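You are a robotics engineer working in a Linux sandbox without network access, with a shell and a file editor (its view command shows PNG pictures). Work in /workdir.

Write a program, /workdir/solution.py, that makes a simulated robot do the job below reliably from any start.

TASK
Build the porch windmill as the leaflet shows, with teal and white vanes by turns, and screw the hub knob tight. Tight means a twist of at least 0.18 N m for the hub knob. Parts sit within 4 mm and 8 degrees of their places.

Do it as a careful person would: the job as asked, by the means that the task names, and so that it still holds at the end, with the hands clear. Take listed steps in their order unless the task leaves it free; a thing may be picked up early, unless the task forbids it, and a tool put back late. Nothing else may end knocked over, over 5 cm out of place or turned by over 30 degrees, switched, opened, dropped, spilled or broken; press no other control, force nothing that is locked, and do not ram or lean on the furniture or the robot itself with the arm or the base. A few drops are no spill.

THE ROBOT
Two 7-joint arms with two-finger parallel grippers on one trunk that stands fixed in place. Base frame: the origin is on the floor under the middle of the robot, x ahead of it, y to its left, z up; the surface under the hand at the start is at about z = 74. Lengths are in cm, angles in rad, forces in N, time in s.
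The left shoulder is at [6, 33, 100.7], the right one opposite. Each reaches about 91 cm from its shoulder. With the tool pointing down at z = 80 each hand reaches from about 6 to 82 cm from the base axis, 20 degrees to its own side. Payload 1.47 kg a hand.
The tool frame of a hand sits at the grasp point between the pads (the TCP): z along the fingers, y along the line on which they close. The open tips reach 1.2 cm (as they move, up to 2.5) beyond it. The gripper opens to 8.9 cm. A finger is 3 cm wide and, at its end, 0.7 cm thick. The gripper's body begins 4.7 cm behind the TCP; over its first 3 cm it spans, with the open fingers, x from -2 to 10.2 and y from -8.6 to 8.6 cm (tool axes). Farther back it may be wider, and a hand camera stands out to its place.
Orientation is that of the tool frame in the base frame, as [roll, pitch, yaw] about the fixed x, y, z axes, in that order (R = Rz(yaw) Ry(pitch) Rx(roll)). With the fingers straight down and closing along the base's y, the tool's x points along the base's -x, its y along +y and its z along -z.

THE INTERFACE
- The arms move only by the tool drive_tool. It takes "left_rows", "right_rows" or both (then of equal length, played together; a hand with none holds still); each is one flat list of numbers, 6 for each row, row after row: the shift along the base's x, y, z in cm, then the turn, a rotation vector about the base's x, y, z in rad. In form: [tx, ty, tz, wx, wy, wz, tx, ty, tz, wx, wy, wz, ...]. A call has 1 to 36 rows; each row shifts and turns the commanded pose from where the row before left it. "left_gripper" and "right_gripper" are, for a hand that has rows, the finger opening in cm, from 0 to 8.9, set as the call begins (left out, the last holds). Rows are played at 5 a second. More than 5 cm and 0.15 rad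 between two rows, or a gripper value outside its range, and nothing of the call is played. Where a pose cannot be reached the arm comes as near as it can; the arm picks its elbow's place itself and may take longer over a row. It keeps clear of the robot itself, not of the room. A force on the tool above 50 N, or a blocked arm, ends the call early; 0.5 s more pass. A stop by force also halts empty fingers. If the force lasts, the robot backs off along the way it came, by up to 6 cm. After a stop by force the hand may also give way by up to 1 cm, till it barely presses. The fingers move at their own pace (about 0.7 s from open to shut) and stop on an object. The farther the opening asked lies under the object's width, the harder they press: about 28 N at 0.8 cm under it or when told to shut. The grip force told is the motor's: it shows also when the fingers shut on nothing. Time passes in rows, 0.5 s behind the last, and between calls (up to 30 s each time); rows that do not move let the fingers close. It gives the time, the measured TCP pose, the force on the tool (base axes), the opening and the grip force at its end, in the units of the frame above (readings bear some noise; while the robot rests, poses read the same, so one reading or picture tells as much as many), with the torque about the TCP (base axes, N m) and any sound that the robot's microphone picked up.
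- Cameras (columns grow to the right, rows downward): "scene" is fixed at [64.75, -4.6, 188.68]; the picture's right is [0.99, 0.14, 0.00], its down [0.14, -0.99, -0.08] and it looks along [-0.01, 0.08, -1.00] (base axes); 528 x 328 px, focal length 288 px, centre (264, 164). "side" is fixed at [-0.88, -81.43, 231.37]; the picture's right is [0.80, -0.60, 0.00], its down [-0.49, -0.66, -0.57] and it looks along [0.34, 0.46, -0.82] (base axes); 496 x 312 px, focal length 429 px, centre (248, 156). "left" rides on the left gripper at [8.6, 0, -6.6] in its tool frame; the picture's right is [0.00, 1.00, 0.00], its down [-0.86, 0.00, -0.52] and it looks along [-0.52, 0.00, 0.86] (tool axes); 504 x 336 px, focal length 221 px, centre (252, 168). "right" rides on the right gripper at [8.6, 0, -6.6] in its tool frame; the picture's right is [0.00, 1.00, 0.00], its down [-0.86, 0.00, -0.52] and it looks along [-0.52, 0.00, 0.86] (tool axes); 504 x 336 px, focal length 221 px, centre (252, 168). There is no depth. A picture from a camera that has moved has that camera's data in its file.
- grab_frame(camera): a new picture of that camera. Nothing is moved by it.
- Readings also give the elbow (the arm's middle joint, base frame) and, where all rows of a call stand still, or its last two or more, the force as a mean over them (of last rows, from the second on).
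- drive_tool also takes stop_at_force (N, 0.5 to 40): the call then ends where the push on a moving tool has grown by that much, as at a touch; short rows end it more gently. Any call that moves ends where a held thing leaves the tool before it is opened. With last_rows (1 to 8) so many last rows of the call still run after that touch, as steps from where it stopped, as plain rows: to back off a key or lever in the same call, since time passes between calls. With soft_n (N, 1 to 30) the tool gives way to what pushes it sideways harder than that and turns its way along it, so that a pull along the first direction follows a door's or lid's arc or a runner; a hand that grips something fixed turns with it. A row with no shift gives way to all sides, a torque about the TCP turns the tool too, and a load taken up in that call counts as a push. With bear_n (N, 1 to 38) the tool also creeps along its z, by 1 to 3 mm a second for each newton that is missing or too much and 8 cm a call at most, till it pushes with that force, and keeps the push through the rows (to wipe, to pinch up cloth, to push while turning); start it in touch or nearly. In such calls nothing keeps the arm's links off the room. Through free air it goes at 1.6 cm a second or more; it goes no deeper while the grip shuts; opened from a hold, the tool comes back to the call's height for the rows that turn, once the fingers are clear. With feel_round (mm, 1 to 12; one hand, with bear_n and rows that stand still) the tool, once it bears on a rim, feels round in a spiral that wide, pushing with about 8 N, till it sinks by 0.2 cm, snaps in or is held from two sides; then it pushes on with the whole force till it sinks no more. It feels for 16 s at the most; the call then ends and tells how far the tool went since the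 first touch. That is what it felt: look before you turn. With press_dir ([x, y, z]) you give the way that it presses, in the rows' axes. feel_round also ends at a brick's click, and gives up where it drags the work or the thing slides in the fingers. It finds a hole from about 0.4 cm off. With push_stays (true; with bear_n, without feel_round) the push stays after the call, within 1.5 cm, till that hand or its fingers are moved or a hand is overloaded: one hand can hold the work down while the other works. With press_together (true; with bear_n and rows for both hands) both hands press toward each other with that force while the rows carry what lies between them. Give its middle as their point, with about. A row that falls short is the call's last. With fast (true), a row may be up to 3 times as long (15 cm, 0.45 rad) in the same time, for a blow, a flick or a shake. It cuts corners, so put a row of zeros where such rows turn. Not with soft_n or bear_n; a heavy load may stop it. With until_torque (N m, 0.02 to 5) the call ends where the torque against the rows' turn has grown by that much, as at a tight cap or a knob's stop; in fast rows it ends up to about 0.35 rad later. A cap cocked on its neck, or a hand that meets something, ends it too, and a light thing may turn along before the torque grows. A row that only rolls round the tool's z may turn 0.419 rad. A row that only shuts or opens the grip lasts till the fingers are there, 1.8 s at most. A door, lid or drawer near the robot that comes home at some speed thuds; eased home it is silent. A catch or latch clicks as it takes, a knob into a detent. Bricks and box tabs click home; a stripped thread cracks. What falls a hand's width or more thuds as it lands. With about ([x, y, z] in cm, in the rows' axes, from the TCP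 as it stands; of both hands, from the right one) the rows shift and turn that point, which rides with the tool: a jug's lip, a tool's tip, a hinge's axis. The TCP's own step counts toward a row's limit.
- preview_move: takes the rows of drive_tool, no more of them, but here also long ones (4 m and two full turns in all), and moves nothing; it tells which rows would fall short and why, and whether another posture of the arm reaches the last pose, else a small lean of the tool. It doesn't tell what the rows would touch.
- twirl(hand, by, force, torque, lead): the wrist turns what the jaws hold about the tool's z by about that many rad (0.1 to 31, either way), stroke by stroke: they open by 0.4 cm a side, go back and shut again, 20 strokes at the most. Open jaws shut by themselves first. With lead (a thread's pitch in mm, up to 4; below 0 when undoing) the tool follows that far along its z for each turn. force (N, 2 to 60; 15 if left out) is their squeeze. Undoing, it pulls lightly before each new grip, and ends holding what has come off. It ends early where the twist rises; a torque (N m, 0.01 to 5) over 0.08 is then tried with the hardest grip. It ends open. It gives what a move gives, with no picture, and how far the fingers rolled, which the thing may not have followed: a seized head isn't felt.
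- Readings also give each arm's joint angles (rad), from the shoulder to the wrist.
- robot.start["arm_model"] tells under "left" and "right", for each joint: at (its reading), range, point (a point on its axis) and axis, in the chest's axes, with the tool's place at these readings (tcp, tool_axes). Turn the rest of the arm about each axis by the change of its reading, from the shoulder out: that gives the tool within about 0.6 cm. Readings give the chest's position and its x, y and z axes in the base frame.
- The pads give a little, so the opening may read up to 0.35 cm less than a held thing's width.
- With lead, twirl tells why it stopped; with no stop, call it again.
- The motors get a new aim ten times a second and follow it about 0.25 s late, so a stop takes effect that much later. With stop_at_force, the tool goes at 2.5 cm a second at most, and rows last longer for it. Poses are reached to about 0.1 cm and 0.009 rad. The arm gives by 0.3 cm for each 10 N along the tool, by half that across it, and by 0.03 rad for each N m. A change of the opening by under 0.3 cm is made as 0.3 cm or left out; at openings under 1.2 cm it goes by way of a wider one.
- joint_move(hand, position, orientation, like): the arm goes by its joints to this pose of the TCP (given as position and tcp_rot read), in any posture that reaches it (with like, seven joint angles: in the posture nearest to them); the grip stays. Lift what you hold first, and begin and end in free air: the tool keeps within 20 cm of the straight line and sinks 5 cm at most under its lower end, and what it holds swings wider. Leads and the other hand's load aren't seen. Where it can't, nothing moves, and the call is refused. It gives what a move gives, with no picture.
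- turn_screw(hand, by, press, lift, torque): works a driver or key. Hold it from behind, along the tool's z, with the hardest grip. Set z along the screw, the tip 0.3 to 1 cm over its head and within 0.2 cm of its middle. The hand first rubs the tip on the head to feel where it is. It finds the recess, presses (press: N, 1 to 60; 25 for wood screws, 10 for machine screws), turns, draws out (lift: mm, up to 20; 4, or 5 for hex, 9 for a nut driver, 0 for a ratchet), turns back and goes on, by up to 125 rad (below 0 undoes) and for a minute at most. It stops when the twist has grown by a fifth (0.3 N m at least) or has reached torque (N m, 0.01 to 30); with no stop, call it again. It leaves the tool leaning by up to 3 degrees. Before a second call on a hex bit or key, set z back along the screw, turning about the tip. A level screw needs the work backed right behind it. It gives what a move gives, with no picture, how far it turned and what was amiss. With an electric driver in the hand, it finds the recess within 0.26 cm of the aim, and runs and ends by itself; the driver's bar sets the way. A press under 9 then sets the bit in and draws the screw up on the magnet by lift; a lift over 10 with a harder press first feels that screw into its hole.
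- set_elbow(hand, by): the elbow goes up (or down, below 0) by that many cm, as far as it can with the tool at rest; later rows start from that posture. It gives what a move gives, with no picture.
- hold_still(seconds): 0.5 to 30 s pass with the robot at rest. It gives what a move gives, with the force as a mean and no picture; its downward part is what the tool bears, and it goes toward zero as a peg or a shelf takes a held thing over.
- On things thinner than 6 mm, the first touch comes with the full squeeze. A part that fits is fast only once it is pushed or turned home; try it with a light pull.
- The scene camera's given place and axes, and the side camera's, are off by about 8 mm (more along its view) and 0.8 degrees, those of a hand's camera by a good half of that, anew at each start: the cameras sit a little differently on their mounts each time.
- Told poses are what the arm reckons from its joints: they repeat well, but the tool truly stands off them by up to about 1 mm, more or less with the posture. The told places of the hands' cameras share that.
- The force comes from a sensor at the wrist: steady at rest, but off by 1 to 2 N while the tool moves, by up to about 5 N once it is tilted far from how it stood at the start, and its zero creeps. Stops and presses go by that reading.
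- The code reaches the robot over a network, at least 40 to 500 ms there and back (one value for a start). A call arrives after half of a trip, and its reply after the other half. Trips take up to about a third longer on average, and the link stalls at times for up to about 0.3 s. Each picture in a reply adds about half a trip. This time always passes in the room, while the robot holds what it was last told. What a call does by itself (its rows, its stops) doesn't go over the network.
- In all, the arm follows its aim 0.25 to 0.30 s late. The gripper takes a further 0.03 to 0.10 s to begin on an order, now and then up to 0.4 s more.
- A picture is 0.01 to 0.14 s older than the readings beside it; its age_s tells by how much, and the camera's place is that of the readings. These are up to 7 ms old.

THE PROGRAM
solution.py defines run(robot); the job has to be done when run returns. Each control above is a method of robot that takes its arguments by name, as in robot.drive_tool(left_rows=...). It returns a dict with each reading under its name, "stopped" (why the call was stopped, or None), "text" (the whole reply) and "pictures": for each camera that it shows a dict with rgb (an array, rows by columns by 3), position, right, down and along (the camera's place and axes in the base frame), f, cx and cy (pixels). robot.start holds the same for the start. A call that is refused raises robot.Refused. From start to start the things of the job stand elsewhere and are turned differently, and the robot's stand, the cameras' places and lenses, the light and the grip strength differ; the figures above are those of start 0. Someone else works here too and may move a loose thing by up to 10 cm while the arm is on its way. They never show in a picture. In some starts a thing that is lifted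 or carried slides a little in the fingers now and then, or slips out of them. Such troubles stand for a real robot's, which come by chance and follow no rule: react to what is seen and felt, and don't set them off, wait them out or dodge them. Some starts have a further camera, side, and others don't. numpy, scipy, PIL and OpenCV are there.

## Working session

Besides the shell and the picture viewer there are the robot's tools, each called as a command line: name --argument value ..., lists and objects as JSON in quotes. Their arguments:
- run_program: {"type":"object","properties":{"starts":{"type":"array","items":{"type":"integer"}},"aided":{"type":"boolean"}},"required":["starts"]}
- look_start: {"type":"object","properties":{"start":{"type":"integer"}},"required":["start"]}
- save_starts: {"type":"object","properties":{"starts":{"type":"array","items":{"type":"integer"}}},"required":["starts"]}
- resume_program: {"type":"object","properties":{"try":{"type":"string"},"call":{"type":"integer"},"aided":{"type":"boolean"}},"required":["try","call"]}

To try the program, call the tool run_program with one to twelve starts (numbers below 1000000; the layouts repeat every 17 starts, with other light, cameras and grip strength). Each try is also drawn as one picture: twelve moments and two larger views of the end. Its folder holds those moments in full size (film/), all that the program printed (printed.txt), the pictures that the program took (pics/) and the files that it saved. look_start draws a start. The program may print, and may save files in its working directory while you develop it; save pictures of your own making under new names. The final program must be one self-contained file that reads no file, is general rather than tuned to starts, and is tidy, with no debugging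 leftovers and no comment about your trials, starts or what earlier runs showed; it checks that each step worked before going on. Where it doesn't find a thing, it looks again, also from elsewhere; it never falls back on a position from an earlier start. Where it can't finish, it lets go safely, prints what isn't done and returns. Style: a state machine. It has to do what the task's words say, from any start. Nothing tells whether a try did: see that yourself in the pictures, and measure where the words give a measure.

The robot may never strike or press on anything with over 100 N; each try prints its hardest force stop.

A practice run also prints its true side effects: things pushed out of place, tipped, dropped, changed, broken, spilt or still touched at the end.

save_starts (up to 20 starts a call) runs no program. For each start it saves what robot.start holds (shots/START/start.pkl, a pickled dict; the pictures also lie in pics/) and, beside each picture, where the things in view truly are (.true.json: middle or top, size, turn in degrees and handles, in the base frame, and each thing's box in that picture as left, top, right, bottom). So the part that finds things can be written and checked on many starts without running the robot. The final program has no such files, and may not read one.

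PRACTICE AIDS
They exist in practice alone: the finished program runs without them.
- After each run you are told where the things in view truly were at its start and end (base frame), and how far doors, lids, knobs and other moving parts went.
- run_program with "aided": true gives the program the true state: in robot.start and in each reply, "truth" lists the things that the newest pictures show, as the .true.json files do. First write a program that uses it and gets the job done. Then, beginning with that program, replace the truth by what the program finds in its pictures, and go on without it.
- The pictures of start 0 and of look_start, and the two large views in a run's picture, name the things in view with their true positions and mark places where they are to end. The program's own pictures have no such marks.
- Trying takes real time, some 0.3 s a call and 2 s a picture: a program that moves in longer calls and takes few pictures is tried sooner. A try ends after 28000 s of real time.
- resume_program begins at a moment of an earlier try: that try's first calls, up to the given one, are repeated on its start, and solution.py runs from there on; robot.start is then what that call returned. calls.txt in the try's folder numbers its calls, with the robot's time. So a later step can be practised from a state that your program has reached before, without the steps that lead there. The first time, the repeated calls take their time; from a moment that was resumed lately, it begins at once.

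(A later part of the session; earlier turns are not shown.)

```bash
cd /workdir && cat dev/a_base.py dev/d_kin.py dev/e_hand.py
```

```text
import collections
import functools
import math

import cv2
import numpy as np
from scipy.spatial.transform import Rotation

X, Y, Z = np.eye(3)


def unit(v):
    v = np.asarray(v, float)
    return v / (np.linalg.norm(v, axis=-1, keepdims=True) + 1e-12)


def turn(vector):
    """The rotation matrix of a rotation vector."""
    return cv2.Rodrigues(np.asarray(vector, float).reshape(3, 1))[0]


def turn_vector(matrix):
    return Rotation.from_matrix(matrix).as_rotvec()


def frame(rotation=None, origin=(0, 0, 0)):
    pose = np.eye(4)
    if rotation is not None:
        pose[:3, :3] = rotation
    pose[:3, 3] = origin
    return pose


def squared_up(pose):
    """A pose with the rounding errors taken out of its rotation."""
    return frame(Rotation.from_matrix(pose[:3, :3]).as_matrix(), pose[:3, 3])


def inverse(pose):
    return frame(pose[:3, :3].T, -pose[:3, :3].T @ pose[:3, 3])


def carry(pose, points):
    return np.asarray(points, float) @ pose[:3, :3].T + pose[:3, 3]


def shifted(pose, by):
    return frame(pose[:3, :3], pose[:3, 3] + by)


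def flat_pose(origin, yaw):
    return frame(turn(yaw * Z), origin)


def yaw_of(pose):
    return math.atan2(pose[1, 0], pose[0, 0])


def tilt_of(pose):
    return math.acos(min(1.0, max(-1.0, pose[2, 2])))


def wrap(angle, period=2 * math.pi):
    return (angle + period / 2) % period - period / 2


def heading(angle):
    return np.array([math.cos(angle), math.sin(angle), 0.0])


def tool_axes(yaw, lean=0.0):
    """Fingers down, the camera looking toward yaw, the tips leaning that way by lean."""
    return turn(yaw * Z) @ turn(-lean * Y) @ np.diag([-1.0, 1.0, -1.0])


# ---------------------------------------------------------------- arms and hands

class Kinematics:
    """The joints of one arm: what it can reach, and in which posture."""

    def __init__(self, start, hand):
        model = start["arm_model"][hand]
        chest = squared_up(frame(np.array(start["chest axes"], float).T, start["chest position"]))
        self.at = np.array(model["at"])
        self.low, self.high = np.array(model["range"]).T
        self.points = carry(chest, model["point"])
        self.axes = unit(np.array(model["axis"]) @ chest[:3, :3].T)
        self.tool = chest @ squared_up(frame(np.array(model["tool_axes"]).T, model["tcp"]))
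        self.shoulder = self.points[1]
        elbow, wrist = self.points[3], self.points[5]
        self.span = np.linalg.norm(elbow - self.shoulder) + np.linalg.norm(wrist - elbow)
        local = carry(inverse(self.tool), wrist)
        self.wrist_back, self.wrist_aside = -local[2], math.hypot(local[0], local[1])
        self.sense = math.copysign(1.0, self.axes[0][2])
        self.roll_sense = math.copysign(1.0, self.axes[6] @ self.tool[:3, 2])

    def forward(self, joints):
        """The tool's pose, and a point and the direction of each joint's axis."""
        pose, points, axes = np.eye(4), [], []
        for point, axis, angle in zip(self.points, self.axes, joints - self.at):
            points.append(carry(pose, point))
            axes.append(pose[:3, :3] @ axis)
            rotation = turn(axis * angle)
            pose = pose @ frame(rotation, point - rotation @ point)
        return pose @ self.tool, np.array(points), np.array(axes)

    def spare_reach(self, pose):
        """How much farther the arm could stretch at this pose of the tool."""
        away = pose[:3, 3] - self.wrist_back * pose[:3, 2] - self.shoulder
        along = away @ pose[:3, 2]
        across = math.sqrt(max(away @ away - along * along, 0.0))
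        return self.span - math.hypot(along, across - self.wrist_aside)

    def solve(self, pose, seed):
        """Joints that reach the pose with the elbow up and off their stops, or None."""
        joints = np.clip(seed, self.low + 0.1, self.high - 0.1)
        upright = np.array([0, 0, 1.0, 0, 0.5, 0, 0])
        for step in range(40):
            tool, points, axes = self.forward(joints)
            error = np.r_[(pose[:3, 3] - tool[:3, 3]) / 30, turn_vector(pose[:3, :3] @ tool[:3, :3].T)]
            jacobian = np.vstack([np.cross(axes, tool[:3, 3] - points).T / 30, axes.T])
            over = joints - np.clip(joints, self.low + 0.2, self.high - 0.2)
            over[3] = min(joints[3] - 0.5, 0.0) + max(over[3], 0.0)
            weight = 1e-4 * (upright + 60.0 * (over != 0))
            pull = 1e-4 * (upright * joints + 60.0 * over)
            damping = 0.1 * (error @ error) + 2e-4
            change = np.linalg.solve(jacobian.T @ jacobian + np.diag(weight + damping), jacobian.T @ error - pull)
            joints = joints + change * min(1.0, 0.5 / (np.abs(change).max() + 1e-9))
            if np.abs(change).max() < 2e-3:
                break
        inside = np.all(joints > self.low + 0.04) and np.all(joints < self.high - 0.04)
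        return joints if inside and np.abs(error).max() < 8e-3 else None

    def seed(self, pose):
        """Rough joints for a pose: the arm points toward it and the last joint makes up the turn."""
        away = pose[:3, 3] - self.wrist_back * pose[:3, 2] - self.shoulder
        joints = np.array([self.sense * math.atan2(away[1], away[0]), 0.4, 0, 1.6, 0, 1.1, 0])
        tool = self.forward(joints)[0]
        joints[6] = self.roll_sense * math.atan2(pose[:3, 0] @ tool[:3, 1], pose[:3, 0] @ tool[:3, 0])
        return joints

    def rough_roll(self, pose):
        return self.roll_sense * self.seed(pose)[6]

    def passes(self, poses, joints):
        """Whether the arm gets through the poses from these joints, its last joint well off the stops."""
        for pose in poses:
            joints = self.solve(pose, joints) if self.spare_reach(pose) > 0.15 else None
            if joints is None or abs(joints[6]) > 2.8:
                return False
        return True

    def postures(self, pose):
        """The good postures for a pose; near the last joint's stop there is one on either side."""
        if self.spare_reach(pose) < 0.15:
            return []
        *seed, roll = self.seed(pose)
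        rolls = [roll] + ([roll - math.copysign(2 * math.pi, roll)] if abs(roll) > 2.7 else [])
        found = [self.solve(pose, np.r_[seed, angle]) for angle in rolls]
        return sorted((joints for joints in found if joints is not None), key=lambda joints: abs(joints[2]))


class Setback(Exception):
    """A step did not go as planned; the job is taken up again from a fresh look."""


class Rig:
    """The robot and its newest readings."""

    def __init__(self, robot):
        self.robot, self.readings = robot, robot.start

    def call(self, control, **arguments):
        try:
            self.readings = getattr(self.robot, control)(**arguments)
        except self.robot.Refused as refusal:
            raise Setback(f"{control} was refused: {refusal}") from refusal
        return self.readings["stopped"]


class Hand:
    """One arm with its gripper and camera. Its aim is the commanded pose, from which rows go on."""

    def __init__(self, rig, name):
        self.rig, self.name = rig, name
        self.kinematics = Kinematics(rig.robot.start, name)
        self.side = math.copysign(1.0, self.kinematics.shoulder[1])
        self.camera = Camera()
        self.aim = self.pose
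        self.parked = False

    def reading(self, key):
        return np.array(self.rig.readings[f"{self.name}_{key}"], float)

    @property
    def pose(self):
        return frame(Rotation.from_euler("xyz", self.reading("tcp_rot")).as_matrix(), self.reading("position"))

    @property
    def opening(self):
        return float(self.reading("opening"))

    @property
    def push(self):
        return float(self.reading("ft_force")[2])

    @property
    def twist(self):
        """The torque against a clockwise turn, seen from above."""
        return float(self.reading("wrist_torque")[2])

    @property
    def roll(self):
        """The last joint's angle, counted about the tool's z."""
        return self.kinematics.roll_sense * self.reading("joint angles")[6]

    def reaches(self, *poses):
        return (all(self.kinematics.spare_reach(pose) > 0.4 for pose in poses)
                and all(self.kinematics.postures(pose) for pose in poses))

    def look(self):
        picture = self.rig.robot.grab_frame(camera=self.name)["pictures"][self.name]
        return View(picture, self.camera, self.opening, self.reading("position"))

    def follow(self, poses, grip=None, **options):
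        """Pass through poses, one a row; gives why the move was stopped, or None."""
        if grip is not None:
            options[f"{self.name}_gripper"] = float(np.clip(grip, 0, WIDE_OPEN))
        for first in range(0, len(poses), 36):
            path = [self.aim, *poses[first:first + 36]]
            rows = [np.r_[b[:3, 3] - a[:3, 3], turn_vector(b[:3, :3] @ a[:3, :3].T)] for a, b in zip(path, path[1:])]
            stopped = self.rig.call("drive_tool", **{f"{self.name}_rows": np.ravel(rows).tolist()}, **options)
            self.aim = self.pose if stopped else path[-1]
            if stopped and "row's line" in stopped:
                way = unit(path[-1][:3, 3] - path[0][:3, 3])
                self.aim = shifted(path[-1], way * (way @ (self.aim[:3, 3] - path[-1][:3, 3])))
            if stopped:
                return stopped
        return None

    def glide(self, goal, step=4.0, rest=0, grip=None, **options):
        """Go straight to a pose and rest there for some rows; gives why the move was stopped, or None."""
        shift, spin = goal[:3, 3] - self.aim[:3, 3], turn_vector(goal[:3, :3] @ self.aim[:3, :3].T)
        count = max(1, math.ceil(max(np.linalg.norm(shift) / step, np.linalg.norm(spin) / 0.13)))
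        poses = [frame(turn(part * spin) @ self.aim[:3, :3], self.aim[:3, 3] + part * shift)
                 for part in np.arange(1, count + 1) / count]
        return self.follow(poses + [goal] * rest, grip, **options)

    def rise(self, by, **options):
        return self.glide(shifted(self.aim, by * Z), **options)

    def revolve(self, centre, angle, step, sink=0.0, **options):
        """Turn about an upright axis through the centre, anticlockwise from above."""
        count = math.ceil(abs(angle) / step)
        turns = [flat_pose(centre - part * sink * Z, part * angle) for part in np.arange(1, count + 1) / count]
        return self.follow([pose @ shifted(self.aim, -centre) for pose in turns], **options)

    def grip(self, opening):
        self.follow([self.aim] * 2, opening)

    def above(self, pose, height):
        """The pose raised to a height, and drawn toward the shoulder if it would be out of reach there."""
        pose = shifted(pose, max(0.0, height - pose[2, 3]) * Z)
        inward = unit((self.kinematics.shoulder - pose[:3, 3]) * [1, 1, 0])
        for _ in range(60):
            if self.kinematics.spare_reach(pose) < 0.6:
                pose = shifted(pose, 0.25 * inward)
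        return pose

    def swing(self, goal, final):
        """Go by the joints to a pose, in the posture from which the final pose is reached."""
        wanted = (self.kinematics.postures(final) or [np.zeros(7)])[0]
        postures = sorted(self.kinematics.postures(goal), key=lambda joints: np.abs(joints - wanted).max())
        like = {"like": postures[0].tolist()} if postures else {}
        stopped = self.rig.call("joint_move", hand=self.name, position=goal[:3, 3].tolist(), **like,
                                orientation=Rotation.from_matrix(goal[:3, :3]).as_euler("xyz").tolist())
        self.aim = self.pose if stopped else goal
        return stopped

    def travel(self, goal, height, grip=None, way=None):
        """Along a way, or else up to the height and across; then down to the goal, where the hand comes to rest."""
        self.parked = False
        if way:
            stopped = self.glide(way[0], 2.0) or self.follow(way[1:])
        else:
            stopped = self.aim[2, 3] < height - 1 and self.glide(self.above(self.aim, height))
            stopped = stopped or self.swing(self.above(goal, height), goal)
        stopped = stopped or self.glide(goal, 3.0, 2, grip)
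        miss = twist_between(goal, self.pose)
        if stopped or np.linalg.norm(miss[:3]) > 0.6 or np.linalg.norm(miss[3:]) > 0.04:
            raise Setback(f"the {self.name} hand did not get to its goal: {stopped or 'it fell short'}")

    def park(self, height):
        if not self.parked:
            self.travel(frame(tool_axes(math.pi), [38, 52 * self.side, height + 8]), height)
            self.parked = True
```

```bash
cd /workdir && cat dev/i_job.py
```

```text
# ---------------------------------------------------------------- the job

STEPS = [TEAL] * 4 + [WHITE] * 4 + [HOOP, DISC, STAR, KNOB]
BOARD_LEVEL = 75.0
SURVEY_SPOTS = [(66, 48), (46, 42), (58, 26), (66, 8)]
SEARCH_SPOTS = [(x, y) for x in (52, 70, 38) for y in (0, -22, 22, -44, 44, -64, 62)]
STEADY, SLIPPED = (0.3, 0.15, 0.06, 0.006, 0.006, 0.04), (0.8, 0.2, 0.5, 0.12, 0.25, 0.15)
PITCH, TIGHT, WELL_TIGHT = 0.125, 0.21, 0.26
MOST_TRIES, MOST_MISSES = 12, 8


class Builder:
    """The state machine. Each state is a method that gives the next state, or None at the end."""

    def __init__(self, robot):
        self.rig = Rig(robot)
        self.hands = [Hand(self.rig, "left"), Hand(self.rig, "right")]
        self.hand = self.table = self.part = self.pick = self.view = self.hold = self.seat = None
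        self.failed_picks, self.searches, self.doubts = [], [], []
        self.tries = self.misses = 0
        self.turned, self.twist, self.free_push = 0.0, 0.0, 0.0

    def run(self):
        state = self.survey
        while state:
            note("==", state.__name__, self.rig.readings["time_s"])  # dev
            try:
                state = state()
            except Setback as setback:
                print(f"setback: {setback}")
                note("SETBACK", setback)  # dev
                self.tries += 1
                endings = {self.give_up: self.withdraw, self.withdraw: self.report}
                state = endings.get(state, self.recover if self.tries < MOST_TRIES else self.give_up)

    # Helpers of the states.

    @property
    def missing(self):
        """The kinds of the parts still to be fitted, in the leaflet's order."""
        steps = list(STEPS)
        for part in self.table.fitted if self.table else ():
            steps.remove(part.kind)
        return steps

    @property
    def kind(self):
        return self.missing[0]

    @property
    def height(self):
        return self.table.safe_height if self.table else BOARD_LEVEL + 17

    def go(self, hand, goal, grip=None):
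        """Bring one hand to a pose, the other one being out of its way."""
        for other in self.hands:
            if other is not hand:
                other.park(self.height)
        self.hand = hand
        load = None if self.hold is None else carry(self.hold, self.kind.shape.edges[::8, 0])
        way = None if load is None else low_way(self.table, hand, goal, load)
        if load is not None: note("way", way and np.round([p[2, 3] for p in way[::3]], 1))  # dev
        hand.travel(goal, self.height, grip, way)

    def look_down(self, spot, distance, hands=None, yaws=(0.0, 0.7, -0.7, 1.4, -1.4)):
        """A picture from straight above a spot, or from as near to that as a hand gets."""
        spot = np.array([spot[0], spot[1], BOARD_LEVEL + distance])
        hands = sorted(hands or self.hands, key=lambda hand: np.linalg.norm(hand.kinematics.shoulder - spot))
        for short in (0, 4, 8, 14):
            for hand in hands:
                for yaw in yaws:
                    axes = tool_axes(math.pi + yaw, -0.54)
                    eye = spot + short * unit((hand.kinematics.shoulder - spot) * [1, 1, 0])
                    pose = frame(axes, np.minimum(eye, [82, np.inf, np.inf]) - axes @ MOUNT[:3, 3])
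                    if hand.reaches(pose):
                        self.go(hand, pose, WIDE_OPEN)
                        return hand.look()
        raise Setback("no hand can look at that spot")

    def in_hand(self):
        return self.hold is not None and abs(self.hand.opening - self.pick.width) < 0.25 * self.pick.width + 0.2

    def measure_hold(self, view, screens=()):
        """See how the part sits in the fingers; tells whether it is seen there at all."""
        pose, tips = view.tool @ self.hold, view.tool @ frame(None, 2 * Z)
        steady = self.kind.fit(Guess(pose, STEADY, tips), [view], screens, 7)
        fits = [(self.kind.match(steady, [view], screens) + 0.05, steady)]
        for swivel in (0.0, 0.2, -0.2, 0.5, -0.5) if self.kind is not KNOB else ():
            if max(match for match, _ in fits) < 0.8 or not swivel:
                start = twisted(tips, [0, 0, 0, 0, swivel, 0]) @ inverse(tips) @ pose
                slipped = self.kind.fit(Guess(start, SLIPPED, tips), [view], screens, 14)
                fits.append((self.kind.match(slipped, [view], screens) - 0.1 * abs(swivel), slipped))
        match, seen = max(fits, key=lambda fit: fit[0])
        note("hold", tw(pose, seen), np.array([fit[0] for fit in fits]), self.hand.opening); draw(view, self.kind, seen)  # dev
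        if match > 0.35:
            self.hold = inverse(view.tool) @ seen
        return match > 0.35

    def settle(self):
        """The state that follows where the chosen part lies in its place or hangs in its keyhole, else None."""
        table, part = self.table, self.part
        self.seat, miss = table.nearest_seat(part)
        if part.kind is not KNOB and in_place(part.kind, miss):
            table.loose = [other for other in table.loose if other is not part]
            table.fitted.append(Part(part.kind, self.seat))
            self.part, self.tries, self.failed_picks, self.searches = None, 0, [], []
            return self.review if self.kind is HOOP else self.select
        if part.kind in VANES and np.linalg.norm(miss[:2]) < 0.5 and miss[2] < 1.6 and self.tries % 4 < 3:
            return self.press
        return None

    def let_go(self, slack):
        self.hand.grip(self.hand.opening + slack)
        self.hold = None

    # Finding.

    def survey(self):
        """Look over the whole table, and learn from the back and the fingers how the cameras sit."""
        views = []
        for hand in self.hands:
            own = [self.look_down((x, y * hand.side), 33, [hand], (0.0,)) for x, y in SURVEY_SPOTS]
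            find_fingers(own)
            views += own
        for _, spot, yaw in BACK.sightings(views, BOARD_LEVEL, 0.2, 1):
            back = calibrate(views, BACK.shape, flat_pose([*spot[:2], BOARD_LEVEL], wrap(yaw, EIGHTH)))
            close = [self.look_down(back[:3, 3], 25, [hand], (-1.5 * hand.side, -0.8 * hand.side)) for hand in self.hands[::-1]]
            back = calibrate(views + close, BACK.shape, back)
            note("cal", back[:3, 3], [tw(np.eye(4), h.camera.correction) for h in self.hands], [round(agreement(BACK.shape, back, [v]), 2) for v in close])  # dev
            if all(stands_still(back, view) for view in [own[-1], *close]):
                self.table = Table(views, flat_pose(back[:3, 3], wrap(yaw_of(back), EIGHTH)))
                note("parts", [(p.kind.name, np.round(p.middle, 1).tolist(), round(math.degrees(tilt_of(p.pose)))) for p in self.table.loose]); keep(self.table)  # dev
                return self.select
        raise Setback("the windmill's back was not found")

    def select(self):
        """Choose the next part in the leaflet's order: of several alike, the one that is easiest to take."""
        if self.tries >= MOST_TRIES:
            return self.give_up
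        if self.table.way_to_room(self.hands).any() and self.tries < 6:
            return self.shift
        parts = [part for part in self.table.loose if part.kind is self.kind]
        picks = [choose_pick(self.table, self.hands, part, self.failed_picks) for part in parts]
        if not parts:
            return self.search
        costs = [(pick.cost if pick else 99) + (0.5 * np.linalg.norm(part.middle - self.part.middle) if self.part else 0)
                 for part, pick in zip(parts, picks)]
        self.part = parts[np.argmin(costs)]
        return self.inspect

    def review(self):
        """Look down on the windmill: where it stands, what lies round it, and that no vane has left it."""
        table = self.table
        view = self.look_down(table.back[:3, 3], 28)
        if not table.measure(view):
            raise Setback("the windmill is not seen where it stood")
        note("review", np.array(table.shows_in_place(view)))  # dev
        if HOOP in self.missing:
            table.fitted = [part for part, match in zip(table.fitted, table.shows_in_place(view)) if match > 0.25]
        table.update([view])
        return self.select

    def shift(self):
        """Slide the windmill by its stud to where its vanes have room and the hands reach it."""
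        self.tries += 1
        table, before = self.table, self.table.back
        way = table.way_to_room(self.hands)
        hand, tool = choose_drag(table, self.hands, way)
        self.go(hand, backed_off(tool), WIDE_OPEN)
        if table.measure(hand.look()) and alike(before, table.back, 0.5) and not hand.glide(tool, 0.5, grip=4.0, stop_at_force=5):
            hand.grip(0.0)
            hand.glide(shifted(tool, way), 0.5, stop_at_force=10)
            table.back = shifted(table.back, (hand.pose - tool)[:3, 3] * [1, 1, 0])
            hand.grip(4.0)
        hand.glide(backed_off(hand.aim), 2.0, 2, WIDE_OPEN)
        note("shifted", way, table.back[:3, 3])  # dev
        table.measure(hand.look())
        return self.select

    def search(self):
        """Look from further places for a part that is not where it was last seen, the nearest first."""
        if not self.searches:
            last = self.hand.aim[:2, 3]
            self.searches = [last] + sorted(SEARCH_SPOTS, key=lambda spot: np.linalg.norm(spot - last))
            self.tries += 3
        while self.searches and not any(part.kind is self.kind for part in self.table.loose):
            self.table.update([self.look_down(self.searches.pop(0), 30)])
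        return self.select

    def inspect(self):
        """Look down on the chosen part and its neighbours as they lie now, and plan the grasp."""
        last = self.part.middle
        self.table.loose.remove(self.part)
        self.view = self.look_down(last - 2 * X, 24)
        self.table.update([self.view])
        near = [part for part in self.table.loose if part.kind is self.kind and np.linalg.norm(part.middle - last) < 14]
        if not near:
            note("not there", last)  # dev
            self.tries += 1
            return self.select
        self.part = min(near, key=lambda part: np.linalg.norm(part.middle - last))
        note(self.kind.name, self.part.middle, "moved", self.part.middle - last, "match", self.part.match, "tilt", math.degrees(tilt_of(self.part.pose))); draw(self.view, self.kind, self.part.pose)  # dev
        return self.settle() or self.approach

    # Taking.

    def approach(self):
        """Stand the hand off the part and measure it from there, till plan and picture agree."""
        views, part = [self.view], self.part
        for _ in range(3):
            pick = choose_pick(self.table, self.hands, part, self.failed_picks)
            if pick is None:
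                break
            self.go(pick.hand, backed_off(pick.tool), min(WIDE_OPEN, pick.opening + 3))
            views.append(pick.hand.look())
            planned = part.pose
            part.pose, part.match = refine(part, views, self.table.floors)
            change = twist_between(planned, part.pose)
            note("pick", pick.hand.name, "cost %.1f" % pick.cost, "open %.1f" % pick.opening, tw(planned @ frame(tool_axes(0)), pick.tool), "change", tw(planned, part.pose), part.match); draw(views[-1], self.kind, part.pose)  # dev
            if part.kind.match(part.pose, views[-1:]) < 0.4:
                break
            self.pick = choose_pick(self.table, [pick.hand], part, self.failed_picks, pick.tool)
            if self.pick and self.pick.cost < pick.cost + 2:
                return self.grasp
        self.tries += 1
        return self.select

    def grasp(self):
        """Go down round the part, see that it is still there, shut the fingers and lift it."""
        hand, pick, part = self.hand, self.pick, self.part
        hand.glide(backed_off(pick.tool, 4.0), grip=pick.opening)
        stopped = hand.glide(pick.tool, 0.5, 2, stop_at_force=5)
        view = hand.look()
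        there = part.kind.match(part.kind.fit(Guess(part.pose, (0.15, 0.15, 0.1, 0.02, 0.02, 0.02)), [view], reach=4), [view])
        note("down", stopped, hand.pose[:3, 3] - pick.tool[:3, 3], hand.push, there); draw(view, self.kind, part.pose)  # dev
        if np.linalg.norm(hand.pose[:3, 3] - pick.tool[:3, 3]) < 0.35 and there > 0.3:
            hand.grip(0.0)
            self.hold = inverse(view.tool) @ part.pose
            if self.in_hand():
                self.table.loose.remove(part)
                if part.kind is KNOB and np.linalg.norm((part.middle - self.table.back[:3, 3])[:2]) < 0.4:
                    self.free_push = hand.push
                    return self.engage
                slide = self.table.way_out(part)
                if slide.any():
                    note("slide", slide)  # dev
                    hand.glide(shifted(hand.aim, slide + 0.1 * Z), 0.5, stop_at_force=8)
                hand.rise(3.0, step=1.0)
                return self.weigh_up
            note("bad width", hand.opening)  # dev
            self.let_go(pick.opening - hand.opening)
        hand.glide(backed_off(pick.tool), 2.0)
        self.failed_picks.append(pick.tool)
        self.tries += 1
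        return self.select

    def weigh_up(self):
        """See how the lifted part is held, and whether it can go straight to a seat."""
        self.misses = 0
        self.hand.rise(0.0, rest=1)
        seen = self.in_hand() and self.measure_hold(self.hand.look())
        if not self.in_hand():
            return self.recover
        self.seat = choose_seat(self.table, self.hand, self.kind, self.hold, self.pick.width) if seen else None
        return self.stage if self.seat is None else self.hover

    def stage(self):
        """Set the part down on a free spot, to be taken again with a better hold or by the other hand."""
        self.tries += 1
        hand, kind = self.hand, self.kind
        tool = choose_stage(self.table, self.hands, hand, kind, self.hold, self.pick.width)
        if tool is None:
            tool = self.pick.tool
        self.go(hand, shifted(tool, 4 * Z))
        before = self.hold
        if self.in_hand() and self.measure_hold(hand.look()) and np.abs(twist_between(before, self.hold)[3:]).max() > 0.15:
            return self.stage if self.tries < MOST_TRIES else self.give_up
        if not self.in_hand():
            return self.recover
        lowest = [carry(tool @ hold, kind.shape.corners)[:, 2].min() for hold in (before, self.hold)]
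        stopped = hand.glide(shifted(tool, (lowest[0] - lowest[1]) * Z), 0.4, stop_at_force=4)
        self.table.loose.append(Part(kind, hand.pose @ self.hold))
        note("staged", self.table.loose[-1].middle, math.degrees(tilt_of(self.table.loose[-1].pose)), stopped, hand.push)  # dev
        self.let_go(1.0)
        hand.rise(4.0, step=1.5)
        return self.review

    # Fitting.

    def hover(self):
        """Hold the part over its seat, and measure both in one picture."""
        hand, table = self.hand, self.table
        goal = table.back @ hovering(self.kind, self.seat) @ inverse(self.hold)
        if self.misses:
            hand.glide(shifted(hand.aim, (goal[2, 3] - hand.aim[2, 3]) * Z), 1.5, 2)
        else:
            self.go(hand, goal)
        if not self.in_hand():
            return self.recover
        view = hand.look()
        if not self.measure_hold(view, table.screens) or self.misses >= MOST_MISSES:
            return self.stage
        before = table.back
        if not table.measure(view, [(self.kind.shape, view.tool @ self.hold)]) or not alike(before, table.back, 1.5):
            return self.stage
        goal = table.back @ self.seat @ inverse(self.hold)
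        if not can_fit(self.kind, self.hold, self.pick.width) or hand.kinematics.spare_reach(goal) < 0.3:
            return self.stage
        return self.lower

    def lower(self):
        """Bring the part straight down into its keyhole or onto the stud; where it meets a rim, go up again."""
        hand, kind = self.hand, self.kind
        goal = self.table.back @ self.seat @ nudge(self.misses) @ inverse(self.hold)
        rim = HUB_TOP - WHEEL_TOP if kind in VANES else STUD_TOP - self.seat[2, 3]
        end = rim - entry_depth(self.hold) if kind in VANES else 0.05 if kind is not KNOB else -0.35
        hand.glide(shifted(goal, (hand.aim[2, 3] - goal[2, 3]) * Z))
        self.free_push = hand.push
        stopped = hand.glide(shifted(goal, (rim + 0.5) * Z), 0.5, stop_at_force=5)
        stopped = stopped or hand.glide(shifted(goal, end * Z), 0.15 if kind in (*VANES, KNOB) else 0.25, 1, stop_at_force=5)
        above = hand.pose[2, 3] - goal[2, 3]
        note("lowered", "above %.2f end %.2f" % (above, end), hand.reading("ft_force"), (stopped or "")[:70], "off", tw(self.table.back @ self.seat, hand.look().tool @ self.hold), self.misses, kind.name, hand.name)  # dev
        if not self.in_hand():
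            return self.verify
        if kind is KNOB:
            if abs(above) < 0.3 and (stopped or hand.push > self.free_push + 1.5):
                return self.engage
        elif above < end + (0.2 if kind in VANES else 0.35):
            return self.verify
        elif kind not in VANES and above < rim + 0.2:
            return self.ease
        self.misses += 1
        return self.hover

    def ease(self):
        """Where the part catches on the stud, lift it a little and set it down anew till it sinks."""
        hand, seat = self.hand, self.table.back @ self.seat
        home = (seat @ inverse(self.hold))[2, 3]
        caught = hand.pose[2, 3] - home
        for count in range(1, 15):
            tool = seat @ nudge(count) @ inverse(self.hold)
            lifted = shifted(hand.aim, (home + caught + 0.3 - hand.aim[2, 3]) * Z)
            hand.follow([lifted] + [shifted(tool, (caught + by) * Z) for by in (0.3, 0.3, 0.1, -0.15, -0.4)])
            note("ease", count, hand.pose[2, 3] - home - caught, hand.reading("ft_force"))  # dev
            if hand.pose[2, 3] < home + caught - 0.25:
                hand.glide(shifted(tool, 0.05 * Z), 0.25, 1, stop_at_force=5)
                caught = hand.pose[2, 3] - home
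            if caught < 0.4 or not self.in_hand():
                return self.verify
        self.misses += 2
        return self.hover

    def verify(self):
        """Let go, and see from above that the part lies in its place."""
        hand, kind, table = self.hand, self.kind, self.table
        if self.hold is not None:
            hand.grip(self.pick.width + (0.6 if kind in VANES else 1.2))
            hand.rise(0.0, rest=2)
            self.hold = None
        hand.rise(2.5, step=1.0)
        hand.glide(hand.above(hand.aim, table.level + STUD_TOP + 5.5), 3.0, 3, 6.0 if kind in VANES else WIDE_OPEN)
        view = hand.look()
        table.measure(view, [(kind.shape, table.back @ self.seat)])
        seat = table.back @ self.seat
        pose, match = locate_near(kind, seat, view, table.screens)
        note("seated", tw(seat, pose), match, truth(hand, kind)); draw(view, kind, pose)  # dev
        self.tries += 1
        self.part = Part(kind, pose, match)
        table.loose.append(self.part)
        return match > 0.45 and self.settle() or self.review

    def press(self):
        """Push a vane that hangs in its keyhole home with the tips of the shut fingers."""
        self.table.loose.remove(self.part)
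        tips = (0.6, 0, HUB_TOP - WHEEL_TOP - 0.3)
        for lean in (0.0, 0.12, 0.24):
            tool = pinch(self.table.back @ self.seat @ flat_pose(tips, math.pi), 0.0, -lean, (0, 0, 0))
            if self.hand.reaches(tool, shifted(tool, 7 * Z)):
                self.go(self.hand, shifted(tool, 7 * Z), 0.0)
                self.hand.glide(tool, 0.3, stop_at_force=8)
                break
        return self.verify

    # Screwing the knob on.

    def stroke(self, press, **options):
        """Turn the knob clockwise as far as the wrist safely goes, bearing down so that the back stays put."""
        hand = self.hand
        angle, before = -WOUND_BACK - hand.roll, hand.roll
        if angle < 0.1:
            return None
        hand.rise(-press, step=0.3)
        stopped = hand.revolve(self.table.back[:3, 3], -angle, 0.2, PITCH * angle / (2 * math.pi), **options)
        self.turned += hand.roll - before
        note("stroke", "%.2f turns" % (self.turned / 6.283), hand.reading("ft_force"), hand.twist, hand.pose[2, 3], (stopped or "")[:70])  # dev
        if not stopped:
            hand.rise(press, step=0.5)
        return stopped

    def regrip(self, roll):
        """Let go of the knob, wind the wrist back to this roll, and take the knob again on its axis."""
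        hand, centre = self.hand, self.table.back[:3, 3]
        hand.grip(self.pick.width + 1.3)
        note("drift", hand.aim[:3, 3] - hand.pose[:3, 3], hand.reading("ft_force"))  # dev
        hand.aim = shifted(hand.aim, (hand.pose[2, 3] - hand.aim[2, 3]) * Z)
        sunk = min(PITCH * self.turned / (2 * math.pi), 0.62)
        height = centre[2] + SEAT_HEIGHTS[KNOB] - sunk + 0.7 + finger_length(self.pick.width)
        hand.glide(frame(tool_axes(yaw_of(hand.aim) + math.pi), [*centre[:2], height]))
        if abs(hand.roll - roll) > 0.05:
            hand.revolve(centre, hand.roll - roll, 0.4)
        hand.grip(0.0)
        return self.in_hand()

    def engage(self):
        """Give the knob its first turn, and try with a light pull that the thread has taken."""
        hand = self.hand
        hand.glide(shifted(hand.aim, (hand.pose[2, 3] - hand.aim[2, 3]) * Z))
        self.turned = 0.0
        self.stroke(0.4, until_torque=0.15)
        hand.glide(shifted(hand.aim, (hand.pose[2, 3] - hand.aim[2, 3] + 0.35) * Z), 0.12, 3)
        pull = self.free_push - hand.push
        note("pull", pull, truth(hand, KNOB))  # dev
        if pull > 1.0:
            hand.rise(-0.35, step=0.2)
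            return self.run_down
        hand.rise(1.5, step=0.5)
        hand.revolve(self.table.back[:3, 3], hand.roll - WOUND_BACK, 0.4)
        self.turned, self.misses = 0.0, self.misses + 1
        self.seat = choose_seat(self.table, hand, KNOB, self.hold, self.pick.width)
        return self.stage if self.seat is None else self.hover

    def run_down(self):
        """Turn the knob down stroke by stroke till it meets the star."""
        while self.turned < 16 * math.pi:
            if not self.regrip(WOUND_BACK):
                return self.recover
            if self.stroke(0.7, until_torque=0.13):
                return self.tighten
        return self.check

    def tighten(self):
        """Go on in small steps, reading the twist at rest, till it is well over what the job asks."""
        hand = self.hand
        for press in (0.7, 1.0, 0.45):
            if not self.regrip(min(hand.roll, 0.0)):
                return self.recover
            hand.rise(-press, step=0.3)
            zero = np.mean([hand.rise(0.0) or hand.twist for _ in range(4)])
            twists, floor = [0.0, 0.0], hand.pose[2, 3] - 0.45
            while len(twists) < 16 and np.mean(twists[-3:]) < WELL_TIGHT and hand.pose[2, 3] > floor:
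                hand.revolve(self.table.back[:3, 3], -0.05, 0.05)
                twists.append(hand.twist - zero)
            peak = np.convolve(twists, np.ones(3) / 3).max()
            note("tighten", "zero %.3f" % zero, np.array(twists), hand.push, "peak %.3f" % peak, truth(hand, KNOB), truth(hand, BACK), truth(hand, STAR))  # dev
            self.twist = max(self.twist, peak)
            hand.glide(shifted(hand.aim, (hand.pose[2, 3] - hand.aim[2, 3]) * Z), 0.3, grip=self.pick.width + 1.3)
            if peak < 0.1:
                self.turned += 0.7
                return self.run_down
            if self.twist > WELL_TIGHT - 0.02:
                break
        return self.check

    # Ending, and going on after trouble.

    def check(self):
        """Take the hand off the knob, and see from above that the knob and the star are in their places."""
        hand, table = self.hand, self.table
        self.let_go(0.5)
        hand.rise(5.0, step=1.5, grip=WIDE_OPEN)
        star, knob = table.fitted[-1], Part(KNOB, flat_pose((SEAT_HEIGHTS[STAR] + 0.9) * Z, 0.0))
        view = self.look_down(table.back[:3, 3] + 4 * X, 24, [hand])
        table.measure(view, [(KNOB.shape, table.back @ knob.pose)])
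        for part, others in ((star, [(KNOB.shape, table.back @ knob.pose)]), (knob, [])):
            pose, match = locate_near(part.kind, table.back @ part.pose, view, others)
            note("check", tw(table.back @ part.pose, pose), match); draw(view, part.kind, pose)  # dev
            if match < 0.4 or not in_place(part.kind, twist_between(table.back @ part.pose, pose), 1.5):
                self.doubts.append(f"the {part.kind.name} is not seen in its place")
        table.fitted.append(knob)
        return self.withdraw

    def recover(self):
        """Get the hand clear; a part that it still holds is set down, one that it lost is looked for."""
        if self.table is None:
            return self.survey if self.tries < 4 else self.withdraw
        self.hand.aim = self.hand.pose
        if self.turned:
            self.let_go(1.3)
        self.hand.rise(3.0, step=1.0)
        if self.in_hand():
            return self.stage
        note("LOST" if self.hold is not None else "recover", self.hand.pose[:3, 3])  # dev
        self.hold, self.turned, self.searches = None, 0.0, []
        self.tries += 1
        self.table.update([self.look_down(self.hand.aim[:2, 3], 30)])
        return self.review

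    def give_up(self):
        """Lower a part that is still held till it touches, and let it go there."""
        if self.in_hand():
            self.hand.aim = self.hand.pose
            self.hand.rise(self.table.level - self.hand.aim[2, 3], step=0.5, stop_at_force=4)
            self.let_go(1.3)
        return self.withdraw

    def withdraw(self):
        """Put both hands out of the way."""
        for hand in sorted(self.hands, key=lambda hand: hand is not self.hand):
            hand.park(self.height)
        return self.report

    def report(self):
        """Tell what is done and what is not."""
        if self.missing:
            self.doubts.append("not fitted: " + ", ".join(kind.name for kind in self.missing))
        if self.twist < TIGHT:
            self.doubts.append("the hub knob is not known to be tight")
        print("; ".join(self.doubts) or f"the windmill is built; the knob took {self.twist:.2f} N m")
        return None


def run(robot):
    Builder(robot).run()
```

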